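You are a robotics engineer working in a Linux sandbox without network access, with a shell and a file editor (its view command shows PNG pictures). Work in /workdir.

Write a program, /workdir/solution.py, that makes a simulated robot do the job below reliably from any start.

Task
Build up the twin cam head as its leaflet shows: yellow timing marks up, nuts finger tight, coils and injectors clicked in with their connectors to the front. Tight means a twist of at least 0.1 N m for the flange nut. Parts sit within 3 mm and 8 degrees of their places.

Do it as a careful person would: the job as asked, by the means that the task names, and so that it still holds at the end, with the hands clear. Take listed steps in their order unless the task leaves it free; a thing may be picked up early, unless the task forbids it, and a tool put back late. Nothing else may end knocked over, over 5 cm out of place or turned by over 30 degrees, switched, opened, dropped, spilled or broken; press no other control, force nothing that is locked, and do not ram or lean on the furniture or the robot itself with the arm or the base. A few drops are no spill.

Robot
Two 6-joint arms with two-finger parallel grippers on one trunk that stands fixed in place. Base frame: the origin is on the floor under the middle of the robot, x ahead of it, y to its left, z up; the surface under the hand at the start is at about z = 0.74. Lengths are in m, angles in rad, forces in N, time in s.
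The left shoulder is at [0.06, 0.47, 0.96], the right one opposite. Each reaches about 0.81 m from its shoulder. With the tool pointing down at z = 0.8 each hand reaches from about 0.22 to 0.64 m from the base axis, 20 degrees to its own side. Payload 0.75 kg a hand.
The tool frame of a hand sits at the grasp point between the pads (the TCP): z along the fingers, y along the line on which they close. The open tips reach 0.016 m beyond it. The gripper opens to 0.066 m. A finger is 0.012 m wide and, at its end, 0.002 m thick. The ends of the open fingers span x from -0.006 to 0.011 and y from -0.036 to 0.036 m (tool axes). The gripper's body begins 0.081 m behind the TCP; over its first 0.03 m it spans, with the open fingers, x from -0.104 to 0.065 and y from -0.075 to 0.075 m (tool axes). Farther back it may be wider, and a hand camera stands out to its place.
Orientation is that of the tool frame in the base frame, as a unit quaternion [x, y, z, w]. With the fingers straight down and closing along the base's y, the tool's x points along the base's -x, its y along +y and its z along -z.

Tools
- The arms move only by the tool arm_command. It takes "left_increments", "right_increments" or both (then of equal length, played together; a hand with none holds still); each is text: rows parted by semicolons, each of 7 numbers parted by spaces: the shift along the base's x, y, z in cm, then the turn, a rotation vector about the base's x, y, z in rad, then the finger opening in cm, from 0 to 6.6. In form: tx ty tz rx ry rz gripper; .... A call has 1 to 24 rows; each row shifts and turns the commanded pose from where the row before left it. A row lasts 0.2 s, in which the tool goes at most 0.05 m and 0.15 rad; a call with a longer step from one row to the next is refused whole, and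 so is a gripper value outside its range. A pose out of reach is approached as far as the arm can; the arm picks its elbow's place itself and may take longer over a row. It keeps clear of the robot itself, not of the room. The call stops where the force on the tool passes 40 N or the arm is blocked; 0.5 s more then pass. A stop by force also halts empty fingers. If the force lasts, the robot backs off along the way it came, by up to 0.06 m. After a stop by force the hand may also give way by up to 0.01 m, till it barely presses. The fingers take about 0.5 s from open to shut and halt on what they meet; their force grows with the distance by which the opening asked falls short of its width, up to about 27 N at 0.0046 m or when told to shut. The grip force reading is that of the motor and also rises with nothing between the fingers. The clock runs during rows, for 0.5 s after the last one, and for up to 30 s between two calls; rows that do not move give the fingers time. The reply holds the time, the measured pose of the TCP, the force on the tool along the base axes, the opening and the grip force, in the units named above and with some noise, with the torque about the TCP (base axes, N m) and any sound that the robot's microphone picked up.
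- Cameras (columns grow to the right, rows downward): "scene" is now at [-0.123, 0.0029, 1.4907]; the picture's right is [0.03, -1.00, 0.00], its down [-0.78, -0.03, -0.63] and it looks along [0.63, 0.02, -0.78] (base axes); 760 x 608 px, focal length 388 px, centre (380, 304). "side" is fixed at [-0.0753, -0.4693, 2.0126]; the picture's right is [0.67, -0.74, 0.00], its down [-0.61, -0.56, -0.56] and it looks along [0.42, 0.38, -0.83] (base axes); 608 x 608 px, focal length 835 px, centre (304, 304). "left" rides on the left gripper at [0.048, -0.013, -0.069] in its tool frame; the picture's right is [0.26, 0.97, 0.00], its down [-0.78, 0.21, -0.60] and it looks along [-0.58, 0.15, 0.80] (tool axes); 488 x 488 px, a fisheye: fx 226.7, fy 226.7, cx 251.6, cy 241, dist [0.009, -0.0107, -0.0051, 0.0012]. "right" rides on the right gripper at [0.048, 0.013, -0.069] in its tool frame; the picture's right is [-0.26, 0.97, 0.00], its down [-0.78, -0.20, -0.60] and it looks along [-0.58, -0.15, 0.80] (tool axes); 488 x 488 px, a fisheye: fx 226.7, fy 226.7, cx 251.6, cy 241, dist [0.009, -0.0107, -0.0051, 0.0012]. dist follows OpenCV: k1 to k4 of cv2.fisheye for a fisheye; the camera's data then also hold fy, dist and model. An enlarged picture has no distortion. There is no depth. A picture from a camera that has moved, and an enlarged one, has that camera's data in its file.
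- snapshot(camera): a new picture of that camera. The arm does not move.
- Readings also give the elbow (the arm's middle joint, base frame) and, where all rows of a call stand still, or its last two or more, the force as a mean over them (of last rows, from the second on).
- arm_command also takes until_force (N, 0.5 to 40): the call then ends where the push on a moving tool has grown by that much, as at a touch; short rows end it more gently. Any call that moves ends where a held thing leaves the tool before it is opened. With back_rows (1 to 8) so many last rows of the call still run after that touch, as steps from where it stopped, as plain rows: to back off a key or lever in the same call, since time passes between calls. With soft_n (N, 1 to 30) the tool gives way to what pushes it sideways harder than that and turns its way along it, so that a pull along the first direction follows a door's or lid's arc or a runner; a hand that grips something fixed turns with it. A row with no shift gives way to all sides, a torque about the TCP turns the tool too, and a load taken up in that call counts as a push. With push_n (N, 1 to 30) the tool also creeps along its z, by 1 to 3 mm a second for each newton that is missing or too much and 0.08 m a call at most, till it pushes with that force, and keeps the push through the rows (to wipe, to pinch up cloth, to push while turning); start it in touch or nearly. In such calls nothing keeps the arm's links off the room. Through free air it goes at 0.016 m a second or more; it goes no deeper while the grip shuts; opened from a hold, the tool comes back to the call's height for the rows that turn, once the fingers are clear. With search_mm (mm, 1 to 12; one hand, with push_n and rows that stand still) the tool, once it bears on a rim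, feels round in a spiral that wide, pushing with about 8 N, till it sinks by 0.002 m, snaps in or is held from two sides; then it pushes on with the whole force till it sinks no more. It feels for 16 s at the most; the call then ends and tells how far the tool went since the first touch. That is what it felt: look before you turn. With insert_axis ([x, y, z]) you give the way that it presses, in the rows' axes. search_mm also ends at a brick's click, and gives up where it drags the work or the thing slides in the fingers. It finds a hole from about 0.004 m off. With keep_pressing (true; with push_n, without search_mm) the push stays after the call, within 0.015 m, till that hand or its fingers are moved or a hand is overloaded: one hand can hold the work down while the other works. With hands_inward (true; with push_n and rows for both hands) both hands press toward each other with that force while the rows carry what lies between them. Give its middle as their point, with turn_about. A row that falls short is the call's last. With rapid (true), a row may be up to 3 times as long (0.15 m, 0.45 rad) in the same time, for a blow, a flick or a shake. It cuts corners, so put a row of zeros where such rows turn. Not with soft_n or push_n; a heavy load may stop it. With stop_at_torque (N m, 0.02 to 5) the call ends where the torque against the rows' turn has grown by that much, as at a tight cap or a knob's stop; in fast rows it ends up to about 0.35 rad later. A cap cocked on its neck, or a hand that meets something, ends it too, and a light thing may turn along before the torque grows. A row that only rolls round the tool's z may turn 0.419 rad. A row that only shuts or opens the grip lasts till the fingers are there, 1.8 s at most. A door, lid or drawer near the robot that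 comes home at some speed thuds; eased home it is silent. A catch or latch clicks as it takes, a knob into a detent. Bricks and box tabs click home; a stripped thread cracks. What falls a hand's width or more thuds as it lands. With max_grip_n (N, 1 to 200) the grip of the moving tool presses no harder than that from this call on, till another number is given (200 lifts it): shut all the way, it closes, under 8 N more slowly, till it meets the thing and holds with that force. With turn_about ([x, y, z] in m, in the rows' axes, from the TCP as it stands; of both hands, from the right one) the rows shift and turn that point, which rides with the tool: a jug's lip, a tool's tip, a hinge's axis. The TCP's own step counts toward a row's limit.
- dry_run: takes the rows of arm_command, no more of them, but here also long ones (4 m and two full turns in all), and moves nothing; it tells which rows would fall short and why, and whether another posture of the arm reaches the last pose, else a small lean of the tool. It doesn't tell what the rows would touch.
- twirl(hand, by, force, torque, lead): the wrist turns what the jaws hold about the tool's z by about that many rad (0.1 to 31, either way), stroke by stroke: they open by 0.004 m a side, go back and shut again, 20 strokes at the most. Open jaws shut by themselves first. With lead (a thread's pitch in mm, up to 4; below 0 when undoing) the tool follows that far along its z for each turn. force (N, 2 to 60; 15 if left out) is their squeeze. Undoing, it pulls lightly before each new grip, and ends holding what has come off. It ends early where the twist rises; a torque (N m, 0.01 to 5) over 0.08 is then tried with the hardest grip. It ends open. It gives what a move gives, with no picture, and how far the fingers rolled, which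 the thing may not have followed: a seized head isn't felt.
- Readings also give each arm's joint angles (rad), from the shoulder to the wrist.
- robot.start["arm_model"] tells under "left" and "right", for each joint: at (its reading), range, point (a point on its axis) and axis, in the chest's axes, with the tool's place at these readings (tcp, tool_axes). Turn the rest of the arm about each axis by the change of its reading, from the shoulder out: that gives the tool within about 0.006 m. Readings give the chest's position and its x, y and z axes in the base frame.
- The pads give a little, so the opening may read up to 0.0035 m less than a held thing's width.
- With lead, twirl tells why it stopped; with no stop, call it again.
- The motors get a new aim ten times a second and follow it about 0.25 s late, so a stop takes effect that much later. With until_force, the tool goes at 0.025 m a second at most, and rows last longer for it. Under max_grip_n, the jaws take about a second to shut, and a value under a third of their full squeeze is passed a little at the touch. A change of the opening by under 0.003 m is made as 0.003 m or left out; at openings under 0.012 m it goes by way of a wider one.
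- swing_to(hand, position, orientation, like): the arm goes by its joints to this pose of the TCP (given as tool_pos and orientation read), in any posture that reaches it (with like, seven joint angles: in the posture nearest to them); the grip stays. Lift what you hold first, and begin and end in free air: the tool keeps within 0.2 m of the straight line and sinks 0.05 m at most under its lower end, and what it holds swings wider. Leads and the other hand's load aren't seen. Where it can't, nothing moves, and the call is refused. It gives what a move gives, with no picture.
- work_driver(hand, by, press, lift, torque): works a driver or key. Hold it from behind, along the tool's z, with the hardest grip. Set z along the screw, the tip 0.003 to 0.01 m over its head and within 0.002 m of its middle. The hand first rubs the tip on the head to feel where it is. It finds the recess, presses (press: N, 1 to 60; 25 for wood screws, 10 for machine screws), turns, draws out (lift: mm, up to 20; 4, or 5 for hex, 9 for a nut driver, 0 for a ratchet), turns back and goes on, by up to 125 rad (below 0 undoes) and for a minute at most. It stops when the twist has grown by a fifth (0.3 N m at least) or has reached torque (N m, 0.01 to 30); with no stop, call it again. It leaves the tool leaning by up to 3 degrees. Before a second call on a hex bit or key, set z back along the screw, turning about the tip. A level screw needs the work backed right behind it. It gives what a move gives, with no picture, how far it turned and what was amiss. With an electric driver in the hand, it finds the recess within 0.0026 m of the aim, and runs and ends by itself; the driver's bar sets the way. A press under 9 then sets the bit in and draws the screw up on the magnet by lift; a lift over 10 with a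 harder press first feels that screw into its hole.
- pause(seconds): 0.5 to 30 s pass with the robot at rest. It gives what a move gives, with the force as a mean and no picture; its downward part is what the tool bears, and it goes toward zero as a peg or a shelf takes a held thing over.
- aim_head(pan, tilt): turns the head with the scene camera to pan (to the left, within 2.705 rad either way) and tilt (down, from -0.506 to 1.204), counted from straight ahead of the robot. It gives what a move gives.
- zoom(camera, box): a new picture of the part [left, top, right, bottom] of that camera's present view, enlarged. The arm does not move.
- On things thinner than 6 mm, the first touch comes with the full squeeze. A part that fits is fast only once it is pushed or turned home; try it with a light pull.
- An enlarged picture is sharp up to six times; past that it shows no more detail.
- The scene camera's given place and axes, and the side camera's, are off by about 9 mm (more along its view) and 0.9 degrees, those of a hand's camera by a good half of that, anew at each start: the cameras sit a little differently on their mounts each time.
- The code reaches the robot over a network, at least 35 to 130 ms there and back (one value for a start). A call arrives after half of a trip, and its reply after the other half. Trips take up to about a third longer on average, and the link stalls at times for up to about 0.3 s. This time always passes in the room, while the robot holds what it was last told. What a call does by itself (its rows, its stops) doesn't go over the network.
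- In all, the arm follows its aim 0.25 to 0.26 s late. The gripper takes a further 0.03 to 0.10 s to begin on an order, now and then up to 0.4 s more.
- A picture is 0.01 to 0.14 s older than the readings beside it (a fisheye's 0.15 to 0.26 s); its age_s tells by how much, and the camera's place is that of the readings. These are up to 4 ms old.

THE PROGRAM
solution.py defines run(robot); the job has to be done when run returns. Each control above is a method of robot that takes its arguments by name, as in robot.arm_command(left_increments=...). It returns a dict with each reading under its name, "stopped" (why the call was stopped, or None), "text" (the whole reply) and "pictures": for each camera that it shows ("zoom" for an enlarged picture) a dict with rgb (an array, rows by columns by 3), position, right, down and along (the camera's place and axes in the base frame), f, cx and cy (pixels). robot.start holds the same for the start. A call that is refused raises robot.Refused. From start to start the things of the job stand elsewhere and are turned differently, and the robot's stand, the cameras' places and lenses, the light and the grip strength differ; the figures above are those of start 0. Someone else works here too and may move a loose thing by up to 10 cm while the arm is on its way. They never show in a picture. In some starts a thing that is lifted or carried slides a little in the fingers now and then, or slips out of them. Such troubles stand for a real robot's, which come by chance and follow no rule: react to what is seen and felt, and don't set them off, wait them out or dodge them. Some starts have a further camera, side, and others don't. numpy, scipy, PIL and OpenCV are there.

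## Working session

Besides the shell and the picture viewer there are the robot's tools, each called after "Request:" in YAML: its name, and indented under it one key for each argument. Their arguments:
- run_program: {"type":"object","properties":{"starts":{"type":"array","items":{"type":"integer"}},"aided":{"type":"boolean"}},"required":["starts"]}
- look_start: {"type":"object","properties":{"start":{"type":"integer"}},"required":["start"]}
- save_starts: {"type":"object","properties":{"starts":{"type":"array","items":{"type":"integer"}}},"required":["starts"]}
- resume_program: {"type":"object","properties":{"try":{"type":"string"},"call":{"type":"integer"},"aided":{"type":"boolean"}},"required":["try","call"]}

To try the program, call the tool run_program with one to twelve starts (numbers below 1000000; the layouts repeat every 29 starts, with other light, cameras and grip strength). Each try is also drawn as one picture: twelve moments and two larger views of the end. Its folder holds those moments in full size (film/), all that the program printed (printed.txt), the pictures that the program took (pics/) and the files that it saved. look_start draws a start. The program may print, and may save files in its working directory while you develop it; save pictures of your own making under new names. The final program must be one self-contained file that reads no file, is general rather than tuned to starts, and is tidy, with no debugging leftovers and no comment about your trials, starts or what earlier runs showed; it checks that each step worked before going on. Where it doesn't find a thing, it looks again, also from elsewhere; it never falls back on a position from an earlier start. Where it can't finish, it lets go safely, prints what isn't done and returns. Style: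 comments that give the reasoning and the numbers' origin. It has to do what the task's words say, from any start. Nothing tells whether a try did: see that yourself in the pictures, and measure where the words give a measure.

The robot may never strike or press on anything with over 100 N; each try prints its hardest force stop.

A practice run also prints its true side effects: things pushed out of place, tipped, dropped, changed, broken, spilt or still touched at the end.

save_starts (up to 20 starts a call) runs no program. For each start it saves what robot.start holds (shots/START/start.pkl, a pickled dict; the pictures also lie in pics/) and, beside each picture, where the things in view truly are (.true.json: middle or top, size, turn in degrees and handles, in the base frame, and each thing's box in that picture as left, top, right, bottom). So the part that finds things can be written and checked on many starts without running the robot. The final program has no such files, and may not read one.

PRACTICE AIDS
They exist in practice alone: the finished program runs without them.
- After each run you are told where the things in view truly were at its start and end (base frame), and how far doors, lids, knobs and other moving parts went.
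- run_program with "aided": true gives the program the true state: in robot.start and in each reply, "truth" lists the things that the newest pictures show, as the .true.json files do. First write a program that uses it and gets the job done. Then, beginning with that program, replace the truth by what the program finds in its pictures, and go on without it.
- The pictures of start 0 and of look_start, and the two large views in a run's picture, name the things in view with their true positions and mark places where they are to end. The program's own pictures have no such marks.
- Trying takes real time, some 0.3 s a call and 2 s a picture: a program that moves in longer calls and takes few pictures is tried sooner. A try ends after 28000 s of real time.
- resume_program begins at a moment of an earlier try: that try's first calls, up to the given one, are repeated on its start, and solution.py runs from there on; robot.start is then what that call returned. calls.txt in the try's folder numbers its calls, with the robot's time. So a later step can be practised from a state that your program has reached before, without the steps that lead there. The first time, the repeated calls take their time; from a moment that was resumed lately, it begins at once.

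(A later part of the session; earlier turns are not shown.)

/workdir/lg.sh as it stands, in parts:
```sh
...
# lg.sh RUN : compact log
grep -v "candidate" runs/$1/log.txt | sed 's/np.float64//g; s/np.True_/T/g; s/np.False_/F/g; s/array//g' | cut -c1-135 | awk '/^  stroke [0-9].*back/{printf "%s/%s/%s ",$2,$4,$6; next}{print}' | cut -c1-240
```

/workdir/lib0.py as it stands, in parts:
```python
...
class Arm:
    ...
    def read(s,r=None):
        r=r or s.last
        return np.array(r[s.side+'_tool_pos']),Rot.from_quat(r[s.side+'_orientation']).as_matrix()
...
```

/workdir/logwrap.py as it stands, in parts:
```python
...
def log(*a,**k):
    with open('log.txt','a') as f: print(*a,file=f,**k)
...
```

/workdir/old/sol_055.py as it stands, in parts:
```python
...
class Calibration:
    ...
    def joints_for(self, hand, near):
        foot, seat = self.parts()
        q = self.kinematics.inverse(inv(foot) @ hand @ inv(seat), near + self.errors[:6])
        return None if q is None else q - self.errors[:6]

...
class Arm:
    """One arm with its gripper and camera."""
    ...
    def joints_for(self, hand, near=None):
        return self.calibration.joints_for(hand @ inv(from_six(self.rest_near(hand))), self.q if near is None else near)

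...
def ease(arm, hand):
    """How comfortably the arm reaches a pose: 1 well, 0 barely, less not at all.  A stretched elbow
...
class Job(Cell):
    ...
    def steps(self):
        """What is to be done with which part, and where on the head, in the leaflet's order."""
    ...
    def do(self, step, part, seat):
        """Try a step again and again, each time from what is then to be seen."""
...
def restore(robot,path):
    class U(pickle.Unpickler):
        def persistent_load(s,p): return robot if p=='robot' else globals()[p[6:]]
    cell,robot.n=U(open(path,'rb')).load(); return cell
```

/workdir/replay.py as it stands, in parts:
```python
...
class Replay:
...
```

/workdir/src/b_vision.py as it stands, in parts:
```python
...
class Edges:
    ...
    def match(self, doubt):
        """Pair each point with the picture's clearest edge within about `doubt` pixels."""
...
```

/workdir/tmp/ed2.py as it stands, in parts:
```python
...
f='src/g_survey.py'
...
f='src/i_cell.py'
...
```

```bash
cd /workdir && f() { sed 's/np.float64//g; s/array//g; s/  */ /g' | cut -c1-170 | grep -v "guess [0-9]"; }; n=$(grep -n "spot nut 0.53" runs/055_start6/log.txt | head -1 | cut -d: -f1); sed -n "$((n-4)),$((n+14))p" runs/055_start6/log.txt | f;  sed -n 110,191p src/c_shapes.py; cat replay.py; cat src/d_kin.py | sed -n 25,58p
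```

```text
            s.outline(ring + 12.6 * Y)
    s.rod(105 * Y, 118 * Y, 10.4, rims=(False, False))
    s.rod(118 * Y, 126 * Y, 28, rims=(False, False), sides=False)               # sprocket
    s.outline(rectangle((-3, 3), (117.7, 126.3), 29.3))                         # timing mark
    s.box((-4.1, 4.1), (-122, -108), (-10, 10))                                 # flat tail
    return s.done()


def bridge_shape():
    """Origin in the middle of its underside, x along it."""
    s = Shape(4)
    s.box((-80, 80), (-9, 9), (0, BRIDGE_HEIGHT), edges=False)
    s.outline(rectangle((-80, 80), (-9, 9), BRIDGE_HEIGHT))
    for end in (-1, 1):
        for z in (0, BRIDGE_HEIGHT):
            s.circle((end * 70, 0, z), 4.3)
        for x in (33, 57, 80):
            s.line((end * x, -9, 0), (end * x, 9, 0))
        for y in (-9, 9):
            s.outline([(end * 45 + 12 * np.cos(a), y, 12 * np.sin(a)) for a in np.linspace(0, np.pi, 6)], closed=False)
            s.line((end * 80, y, 0), (end * 80, y, BRIDGE_HEIGHT))
            s.line((end * 57, y, 0), (end * 80, y, 0))
            s.line((0, y, 0), (end * 33, y, 0))
    return s.done()


def nut_shape():
    """Origin under the flange; two of its flats face along y."""
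    s = Shape(1.8)
    ring, rise = polygon(1.7 * Z, NUT_FLATS / np.sqrt(3), 6), 11 * Z
    s.prism(ring, rise, edges=False)
    for corner in ring:
        s.line(corner, corner + rise)
    s.outline(polygon(12.9 * Z, 12 / np.sqrt(3), 6))       # the top, inside its chamfer
    for z in (0, NUT_HEIGHT):
        s.circle(z * Z, 4.75)
    s.rod(0.2 * Z, 1.35 * Z, 8.6, sides=False)
    return s.done()


def injector_shape():
    """Origin in the middle of its top; the connector points along -x."""
    s = Shape(2)
    s.rod(-10 * Z, 0 * Z, 5.9, rims=(False, True), sides=False)
    s.rod(-6.4 * Z, -3.4 * Z, 6.7, sides=False)                     # upper sealing ring
    s.rod(-45.1 * Z, -12.1 * Z, 8.85, rims=(False, False))          # the body, and its chamfered ends
    s.rod(-45.8 * Z, -11.4 * Z, 7.9, sides=False)
    s.box((-21, -8), (-6.5, 6.5), (-26.9, -16.1))
    s.rod(-62.2 * Z, -45.8 * Z, 6.7, rims=(False, False))           # the nozzle, and its tip
    s.rod(-INJECTOR_LENGTH * Z, -62.2 * Z, 5.4, rims=(True, False), sides=False)
    for z in (-54.2, -52.7):                                        # lower sealing ring
        s.circle(z * Z, 6.8)
    return s.done()


def coil_shape():
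    """Origin in the middle of its top; the connector points along -x."""
    s = Shape(3)
    s.box((-14.5, 14.5), (-14.5, 14.5), (-20, -0.7), edges=False)
    s.outline(rectangle((-13, 13), (-13, 13), 0))
    s.box((-29, -14.5), (-8.5, 8.5), (-16.1, -5.5))
    s.rod(-43.5 * Z, -20 * Z, 13.35, rims=(True, False))
    s.rod(-COIL_LENGTH * Z, -43.5 * Z, 10.5, rims=(True, False))
    return s.done()


def finger_shape(side):
    """The finger on that side of the hand's y; origin in the middle of its tip's inner edge."""
    def section(back):
        return np.array([(5.2 + 0.193 * back, side * 0.094 * back, -back),
                         (5.2 + 0.193 * back, side * (0.4 + 0.488 * back), -back),
                         (-5.2 - 0.339 * back, side * (0.4 + 0.488 * back), -back),
                         (-5.2 - 0.339 * back, side * 0.094 * back, -back)])
    s = Shape(2)
    tip, middle, root = section(0), section(38), section(52)
    for a, b in ((tip[1], middle[1]), (tip[3], middle[3]), (tip[0], tip[3])):
        s.line(a, b)
    for x in (2.7, -8.5):       # the window in the finger
        s.line((-1.4, side * 1.8, -17.7), (x, side * 3.8, -38))
    s.solid(tip + (0, -side * 0.4, 0.4), root + (0.6, -side * 0.4, 0))
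    s.solid(root, root - 45 * Z)
    return s.done()
"""Replays a try's recorded replies."""
import pickle,cv2,numpy as np,os
class Replay:
    def __init__(s,run,n=0):
        s.dir=f'/workdir/runs/{run}'; s.L={d['n']:d for d in pickle.load(open(s.dir+'/log.pkl','rb'))[1:]}; s.first=min(s.L)-1; s.n=n
        fs=sorted((f for f in os.listdir(s.dir+'/pics') if f.endswith('png') and not f.startswith('000_')),key=lambda f:int(f.split('_')[0])); ks=[n for n in sorted(s.L) if s.L[n]['pictures']]; s.F=dict(zip(ks[::-1],fs[::-1]))
        s.start={'truth':1}; s.Refused=Exception; s.strict=True
    def __getattr__(s,name):
        if name.startswith('_'): raise AttributeError(name)
        def call(**kw):
            s.n+=1; d=dict(s.L[s.n]); assert d['call']==name,(s.n,d['call'],name)
            if s.strict and name=='arm_command': assert all(len(d['kw'].get(k,''))//12==len(v)//12 for k,v in kw.items() if k.endswith('ments')),(s.n,kw,d['kw'])
            d['pictures']={k:dict(p,rgb=cv2.imread(f'{s.dir}/pics/{s.F[s.n]}')[...,::-1].copy()) for k,p in d['pictures'].items()}
            return d
        return call
        self.tool = chest @ pose(np.array(model["tcp"]) * 1000, squared(np.array(model["tool_axes"]).T))
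        self.shoulder = self.points[1]

    def bearing(self, point):
        return np.arctan2(*(point - self.shoulder)[1::-1])

    def chain(self, q):
        """The tool's pose at these joint angles, and a point on each joint's axis and its direction."""
        T, points, axes = np.eye(4), [], []
        for point, axis, K, angle in zip(self.points, self.axes, self.crosses, q - self.at):
            points.append(apply(T, point))
            axes.append(T[:3, :3] @ axis)
            R = np.eye(3) + np.sin(angle) * K + (1 - np.cos(angle)) * K @ K
            T = T @ pose(point - R @ point, R)
        return T @ self.tool, np.array(points), np.array(axes)

    def forward(self, q):
        return self.chain(q)[0]

    def jacobian(self, q):
        T, points, axes = self.chain(q)
        return T, np.hstack([np.cross(axes, T[:3, 3] - points), axes]).T

    def inverse(self, goal, q):
        """Joint angles near q that reach the goal, or None."""
        q, weight = np.array(q, float), np.array([1, 1, 1, 200, 200, 200.0])
        for _ in range(60):
            T, J = self.jacobian(q)
            miss, J = weight * difference(goal, T), J * weight[:, None]
            if np.abs(miss).max() < 0.005:
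                return q if np.all((q > self.low) & (q < self.high)) else None
            step = np.linalg.solve(J.T @ J + np.eye(6) * (0.01 + np.linalg.norm(miss)), J.T @ miss)
            q += step / max(1, np.abs(step).max() / 0.4)
        return Nonesed: invalid option -- '4'
Usage: sed [OPTION]... {script-only-if-no-other-script} [input-file]...

  -n, --quiet, --silent
                 suppress automatic printing of pattern space
      --debug
                 annotate program execution
  -e script, --expression=script
                 add the script to the commands to be executed
  -f script-file, --file=script-file
                 add the contents of script-file to the commands to be executed
  --follow-symlinks
                 follow symlinks when processing in place
  -i[SUFFIX], --in-place[=SUFFIX]
                 edit files in place (makes backup if SUFFIX supplied)
  -l N, --line-length=N
                 specify the desired line-wrap length for the 'l' command
  --posix
                 disable all GNU extensions.
  -E, -r, --regexp-extended
                 use extended regular expressions in the script
                 (for portability use POSIX -E).
  -s, --separate
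                 consider files as separate rather than as a single,
                 continuous long stream.
      --sandbox
                 operate in sandbox mode (disable e/r/w commands).
  -u, --unbuffered
                 load minimal amounts of data from the input files and flush
                 the output buffers more often
  -z, --null-data
                 separate lines by NUL characters
      --help     display this help and exit
      --version  output version information and exit

If no -e, --expression, -f, or --file option is given, then the first
non-option argument is taken as the sed script to interpret.  All
remaining arguments are names of input files; if no input files are
specified, then the standard input is read.

GNU sed home page: <https://www.gnu.org/software/sed/>.
General help using GNU software: <https://www.gnu.org/gethelp/>.
```

```bash
cd /workdir && cat > f.sh <<'EOF'
#!/bin/bash
# f.sh RUN PATTERN BEFORE AFTER [nth]
n=$(grep -n "$2" runs/$1/log.txt | sed -n "${5:-1}p" | cut -d: -f1); [ -z "$n" ] && { echo none; exit; }
a=$((n-$3)); [ $a -lt 1 ] && a=1
sed -n "$a,$((n+$4))p" runs/$1/log.txt | sed 's/np.float64//g; s/array//g; s/np.True_/T/g; s/np.False_/F/g; s/  */ /g' | cut -c1-170 | grep -v "guess [0-9]"
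EOF
chmod +x f.sh; ./f.sh 055_start6 "v126" 8 10
```

```text
 lower [-0.08 -1.6 3.52 -0.04 0.01 -0.57] 2.3
 lower [ 0.06 -1.4 0.74 -0.64 0.35 -0.49] 2.2
 lower [ 0.62 -0.76 -0.1 -0.56 0.32 -0.57] 4.0
 lower [ 0.75 -0.53 -0.15 -0.55 0.31 -0.57] 3.2
 [v124] change p50 1.5 p99 9.9 p99.9 45.5 share 0.0046
 guess nut 0.69 0.69 1 False [340.11 -0.63 746.3 ] lean 0
 [v125] patch [327.08 -1.17 750. ] 29
 guess nut 0.70 0.70 1 False [340.18 -0.54 746.3 ] lean 0
 [v126] guess nut 0.70 0.70 1 False [340.18 -0.55 746.3 ] lean 0
 [v127] guess nut 0.43 0.43 1 False [330.99 1.53 747.15] lean 100
 guess nut 0.54 0.54 1 True [329.8 2.39 747.59] lean 93
 guess nut 0.41 0.41 1 False [338.15 -0.97 746.2 ] lean 180
 guess nut 0.43 0.43 1 False [338.19 -0.97 746.2 ] lean 180
 guess nut 0.64 0.64 1 True [338.69 -0.5 749.22] lean 3
 guess nut 0.55 0.55 1 True [334.33 -0.19 749.46] lean 55
 guess nut 0.58 0.58 1 True [336.23 -2.03 747.87] lean 153
 patch [502.21 186.32 750. ] 37
 guess nut 0.28 0.26 0 False [485.37 158.5 784.3 ] lean 0
 guess nut 0.39 0.39 0 False [514.73 165.23 746.3 ] lean 0
```

```bash
cd /workdir && cat > tmp/s1.py <<'EOF'
import re,glob
seen=set()
for f in sorted(glob.glob('runs/0[3-5]*/log.txt')):
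    L=open(f).read().split('\n'); t=None
    for i,l in enumerate(L):
        if l.strip().startswith('grip '): t=None
        m=re.search(r'lifted .* t ([\d.]+)',l)
        if m: t=float(m[1])
        if 'LOST' in l and 'held thing left' in l:
            m=re.search(r'LOST (\w+) \[(.*?)\].*row (\d+) \((\w+).* t ([\d.]+)',l)
            if m: print(f[5:16].replace('_start','/').strip('/l'),m[1],m[4][0],[round(float(v)) for v in m[2].split()[:3]],'row',m[3],'dt',None if t is None else round(float(m[5])-t,1),end=' | ')
EOF
python3 tmp/s1.py
```

```text
042/0 nut l [520, 222, 897] row 7 dt None | 046/14 nut l [678, 224, 900] row 4 dt 13.3 | 046/5 coil l [594, 87, 917] row 8 dt None | 046/6 tappet l [595, 469, 882] row 6 dt 3.0 | 046/6 tappet l [535, 366, 768] row 8 dt None | 046/6 tappet l [539, 365, 766] row 7 dt None | 046/6 tappet l [537, 471, 765] row 6 dt None | 046/6 camshaft r [690, -197, 804] row 7 dt None | 046/7 coil l [588, 89, 918] row 7 dt None | 046/8 camshaft l [341, 1, 770] row 4 dt 73.2 | 050/35 bridge r [467, -143, 794] row 4 dt 1.8 | 050/8 coil l [644, 328, 875] row 7 dt None | 052/1 nut l [669, 25, 893] row 9 dt 77.9 | 053/30 camshaft r [564, -165, 806] row 6 dt 2.6 | 053/30 camshaft l [453, 177, 864] row 7 dt 46.1 | 053/30 bridge l [351, 10, 767] row 7 dt None | 053/31 nut l [676, 200, 893] row 3 dt 50.9 | 053/43 nut l [667, 23, 875] row 3 dt 16.6 | 053/43 coil l [659, 315, 874] row 7 dt None | 055/30 tappet l [537, 82, 837] row 23 dt 5.8 | 055/30 camshaft l [481, 148, 892] row 8 dt 158.2 | 055/34 camshaft r [434, -121, 806] row 7 dt 10.5 | 055/40 coil l [611, 332, 892] row 6 dt 2.2 | 055/43 nut l [668, 13, 912] row 3 dt 97.2 | 055/6 tappet l [588, 312, 863] row 5 dt 2.5 | 055/6 tappet l [593, 418, 768] row 7 dt None | 055/8 bridge l [343, 4, 766] row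 7 dt None | 
```

```bash
cd /workdir && cat > rp.py <<'EOF'
"""load(sol) -> namespace ; at(ns,run,ck) -> cell on a Replay"""
import sys,os,types,pickle,numpy as np
sys.path.insert(0,'/workdir')
from replay import Replay
def load(path,quiet=True):
    m=types.ModuleType('solution'); sys.modules['solution']=m
    exec(compile(open(path).read(),path,'exec'),m.__dict__)
    os.makedirs('/workdir/tmp/w',exist_ok=True); os.chdir('/workdir/tmp/w')
    m.log=(lambda *a,**k:None) if quiet else print
    m.show=lambda *a:None; m.show_change=lambda *a:None; m.note=lambda **k:None
    return m
def at(m,run,ck):
    r=Replay(run); r.strict=False
    return m.restore(r,f'/workdir/runs/{run}/ck_{ck}.pkl')
EOF
cat > tmp/t20.py <<'EOF'
import sys; sys.path.insert(0,'/workdir')
from rp import *
m=load('/workdir/old/sol_055.py')
run,k=sys.argv[1],int(sys.argv[2])
c=at(m,run,'s%02d'%(k-1) if k else 'cal')
f=m.Arm.follow
def follow(s,poses,*a,**kw):
    try: return f(s,poses,*a,**kw)
    except m.Trouble as t:
        if 'not reach' in str(t):
            q=s.q; print(t); print('start',s.hand.T[:3,3],s.hand.T[:3,2],q)
            for T in poses:
                n=s.joints_for(T,q); print(T[:3,3].round(),T[:3,2],n,'%.2f'%m.ease(s,T)); q=q if n is None else n
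            raise SystemExit
        raise
m.Arm.follow=follow
c.do(*c.steps()[k])
EOF
python3 tmp/t20.py 055_start40 18; python3 tmp/t20.py 055_start6 0
```

```text
Setback: the coil slipped out of the fingers.
the left arm does not reach [557. 299. 892.]
start [671.04 370.38 856.  ] [ 0.35 -0.61 -0.71] [-0.09  0.74  1.28  0.93  0.92 -1.62]
[671. 370. 865.] [ 0.35 -0.61 -0.71] [-0.09  0.73  1.27  0.91  0.93 -1.6 ] 1.00
[671. 370. 871.] [ 0.35 -0.61 -0.71] [-0.09  0.72  1.27  0.91  0.94 -1.59] 1.00
[662. 365. 873.] [ 0.39 -0.59 -0.71] [-0.07  0.66  1.36  0.93  0.86 -1.58] 1.00
[645. 354. 876.] [ 0.45 -0.55 -0.71] [-0.03  0.56  1.54  0.98  0.71 -1.56] 1.00
[627. 343. 879.] [ 0.51 -0.49 -0.71] [ 0.02  0.47  1.68  1.04  0.57 -1.52] 1.00
[610. 332. 882.] [ 0.56 -0.44 -0.71] [ 0.07  0.39  1.81  1.08  0.43 -1.46] 0.80
[592. 321. 886.] [ 0.6  -0.37 -0.71] [ 0.14  0.33  1.91  1.09  0.29 -1.36] 0.39
[575. 310. 889.] [ 0.64 -0.3  -0.71] [ 0.22  0.27  1.99  0.99  0.15 -1.13] -0.00
[557. 299. 892.] [ 0.67 -0.23 -0.71] [ 0.31  0.22  2.05  0.09  0.05 -0.1 ] -0.29
[540. 288. 895.] [ 0.69 -0.16 -0.71] [ 0.4   0.18  2.1  -1.05  0.13  1.18] -0.05
[522. 277. 898.] [ 0.7  -0.08 -0.7 ] [ 0.5   0.16  2.12 -1.19  0.28  1.46] 0.37
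[510. 270. 901.] [ 0.71 -0.03 -0.7 ] [ 0.57  0.15  2.12 -1.19  0.38  1.56] 0.66
[504. 266. 902.] [ 0.71 -0.01 -0.7 ] [ 0.6   0.15  2.12 -1.18  0.43  1.6 ] 0.80
Setback: the tappet slipped out of the fingers.
Setback: the tappet is not where it was.
the left arm does not reach [603. 349. 865.]
start [604.49 344.87 774.88] [ 0.12  0.7  -0.7 ] [ 0.51  1.11  0.84 -0.83  1.51  2.06]
[604. 345. 788.] [ 0.12  0.7  -0.7 ] [ 0.51  1.09  0.85 -0.83  1.53  2.04] 0.83
[604. 345. 813.] [ 0.12  0.7  -0.7 ] [ 0.51  1.04  0.85 -0.82  1.56  2.01] 1.00
[604. 345. 839.] [ 0.12  0.7  -0.7 ] [ 0.51  1.    0.84 -0.83  1.6   1.98] 1.00
[604. 345. 856.] [ 0.12  0.7  -0.7 ] [ 0.51  0.98  0.83 -0.83  1.62  1.96] 1.00
[604. 345. 865.] [ 0.12  0.7  -0.7 ] [ 0.51  0.97  0.82 -0.83  1.64  1.94] 1.00
[604. 345. 865.] [ 0.16  0.7  -0.7 ] [ 0.51  0.93  0.9  -0.84  1.58  1.93] 1.00
[604. 345. 865.] [ 0.23  0.68 -0.7 ] [ 0.52  0.86  1.03 -0.87  1.46  1.91] 1.00
[604. 346. 865.] [ 0.3   0.65 -0.7 ] [ 0.52  0.8   1.16 -0.9   1.36  1.88] 1.00
[604. 346. 865.] [ 0.37  0.62 -0.7 ] [ 0.52  0.74  1.26 -0.94  1.25  1.85] 1.00
[604. 346. 865.] [ 0.43  0.58 -0.7 ] [ 0.52  0.69  1.36 -0.97  1.15  1.82] 1.00
[604. 346. 865.] [ 0.49  0.53 -0.7 ] [ 0.52  0.64  1.46 -1.02  1.04  1.79] 1.00
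[604. 347. 865.] [ 0.54  0.47 -0.7 ] [ 0.5   0.59  1.54 -1.06  0.94  1.75] 1.00
[604. 347. 865.] [ 0.59  0.42 -0.7 ] [ 0.49  0.55  1.62 -1.1   0.84  1.72] 1.00
[604. 347. 865.] [ 0.63  0.35 -0.7 ] [ 0.47  0.51  1.68 -1.15  0.74  1.68] 1.00
[604. 347. 865.] [ 0.66  0.29 -0.7 ] [ 0.45  0.48  1.74 -1.2   0.64  1.64] 1.00
[604. 348. 865.] [ 0.68  0.22 -0.7 ] [ 0.42  0.45  1.8  -1.24  0.53  1.59] 1.00
[604. 348. 865.] [ 0.7   0.14 -0.7 ] [ 0.39  0.43  1.84 -1.28  0.43  1.53] 0.79
[604. 348. 865.] [ 0.71  0.07 -0.7 ] [ 0.35  0.41  1.87 -1.3   0.32  1.46] 0.49
[603. 348. 865.] [ 0.71 -0.01 -0.7 ] [ 0.32  0.39  1.9  -1.29  0.22  1.34] 0.19
[603. 349. 865.] [ 0.7  -0.08 -0.7 ] [ 0.28  0.38  1.91 -1.13  0.12  1.08] -0.10
[603. 349. 865.] [ 0.69 -0.15 -0.71] [ 0.23  0.38  1.91 -0.17  0.05  0.02] -0.29
[603. 349. 865.] [ 0.67 -0.22 -0.71] [ 0.19  0.38  1.91  0.86  0.11 -1.12] -0.11
[603. 349. 865.] [ 0.64 -0.29 -0.71] [ 0.15  0.39  1.89  1.04  0.21 -1.39] 0.18
[603. 350. 865.] [ 0.6  -0.36 -0.71] [ 0.12  0.4   1.86  1.06  0.32 -1.51] 0.48
[603. 350. 865.] [ 0.57 -0.4  -0.72] [ 0.09  0.41  1.84  1.05  0.39 -1.57] 0.68
[603. 350. 865.] [ 0.56 -0.42 -0.72] [ 0.08  0.42  1.83  1.04  0.42 -1.59] 0.78
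[603. 350. 853.] [ 0.56 -0.42 -0.72] [ 0.08  0.45  1.83  1.1   0.41 -1.66] 0.75
[603. 350. 828.] [ 0.56 -0.42 -0.72] [ 0.08  0.5   1.84  1.24  0.39 -1.82] 0.69
[603. 350. 804.] [ 0.56 -0.42 -0.72] [ 0.08  0.56  1.85  1.39  0.38 -1.97] 0.66
[603. 350. 787.] [ 0.56 -0.42 -0.72] [ 0.08  0.6   1.84  1.48  0.38 -2.07] 0.65
[603. 350. 779.] [ 0.56 -0.42 -0.72] [ 0.08  0.62  1.84  1.53  0.38 -2.12] 0.65
```

```bash
cd /workdir && cat > tmp/s2.py <<'EOF'
import re,glob,collections,numpy as np,sys
D=collections.defaultdict(list)
for f in sorted(glob.glob('runs/%s*/log.txt'%sys.argv[1])):
    L=[l for l in open(f).read().split('\n')]
    for a,b in zip(L,L[1:]):
        m=re.match(r' grasp (\w+) left merit ([-\d.]+)',a); n=re.match(r' grasp (\w+) left merit ([-\d.]+)',b)
        if m and n: D[m[1]].append((float(m[2]),float(n[2])))
for k,v in D.items():
    v=np.array(v); print(k,len(v),'pick',np.percentile(v[:,0],(0,10,50)),'joint',np.sort(v[:,1])[:10],np.median(v[:,1]))
EOF
python3 tmp/s2.py 055; grep -h "SEATED?" runs/055*/log.txt | python3 -c "
import sys,re,collections,numpy as np
D=collections.defaultdict(list)
for l in sys.stdin:
    m=re.search(r'SEATED\? (\w+) \[(.*)\]',l); D[m[1]].append([float(v) for v in m[2].split()])
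np.set_printoptions(precision=1,suppress=True,linewidth=200)
for k,v in D.items():
    v=np.array(v); print(k,len(v),'xy',np.sort(np.hypot(v[:,0],v[:,1]))[-5:],'z',np.sort(v[:,2])[[0,1,-3,-2,-1]],'ang',np.sort(np.linalg.norm(v[:,3:],axis=1))[-3:])
"
```

```text
tappet 99 pick [0.89 0.99 0.99] joint [0.07 0.1  0.1  0.12 0.12 0.12 0.13 0.13 0.13 0.14] 0.84
camshaft 24 pick [0.45 0.87 0.94] joint [0.45 0.67 0.8  0.83 0.83 0.85 0.85 0.85 0.86 0.9 ] 0.9
bridge 27 pick [0.7  0.86 0.95] joint [0.06 0.26 0.42 0.43 0.44 0.46 0.46 0.48 0.5  0.53] 0.6
nut 42 pick [0.27  0.591 0.75 ] joint [0.27 0.46 0.5  0.57 0.59 0.6  0.6  0.6  0.67 0.68] 0.75
injector 20 pick [0.36  0.396 0.78 ] joint [0.36 0.36 0.4  0.41 0.42 0.43 0.44 0.47 0.48 0.56] 0.7450000000000001
coil 22 pick [0.91  0.971 0.98 ] joint [0.26 0.32 0.32 0.33 0.33 0.35 0.39 0.4  0.41 0.48] 0.815
tappet 95 xy [0.8 0.8 0.8 1.3 1.5] z [-3.2 -2.8  0.2  0.3  0.3] ang [2.  2.3 3.1]
camshaft 22 xy [0.7 0.7 0.8 0.8 0.9] z [-0.6 -0.6  0.   0.1  0.6] ang [0.9 0.9 1.9]
bridge 24 xy [0.9 0.9 0.9 3.  3.3] z [-14.5  -0.3   0.8   1.7   2.6] ang [1.2 1.3 1.8]
injector 21 xy [0.3 0.3 0.3 0.7 1. ] z [-0.4 -0.4  0.6  0.6  0.8] ang [4.1 5.5 6.7]
coil 30 xy [0.7 0.7 0.7 0.7 0.9] z [-0.1 -0.1  1.4  1.4  1.5] ang [2.9 3.2 3.3]
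```

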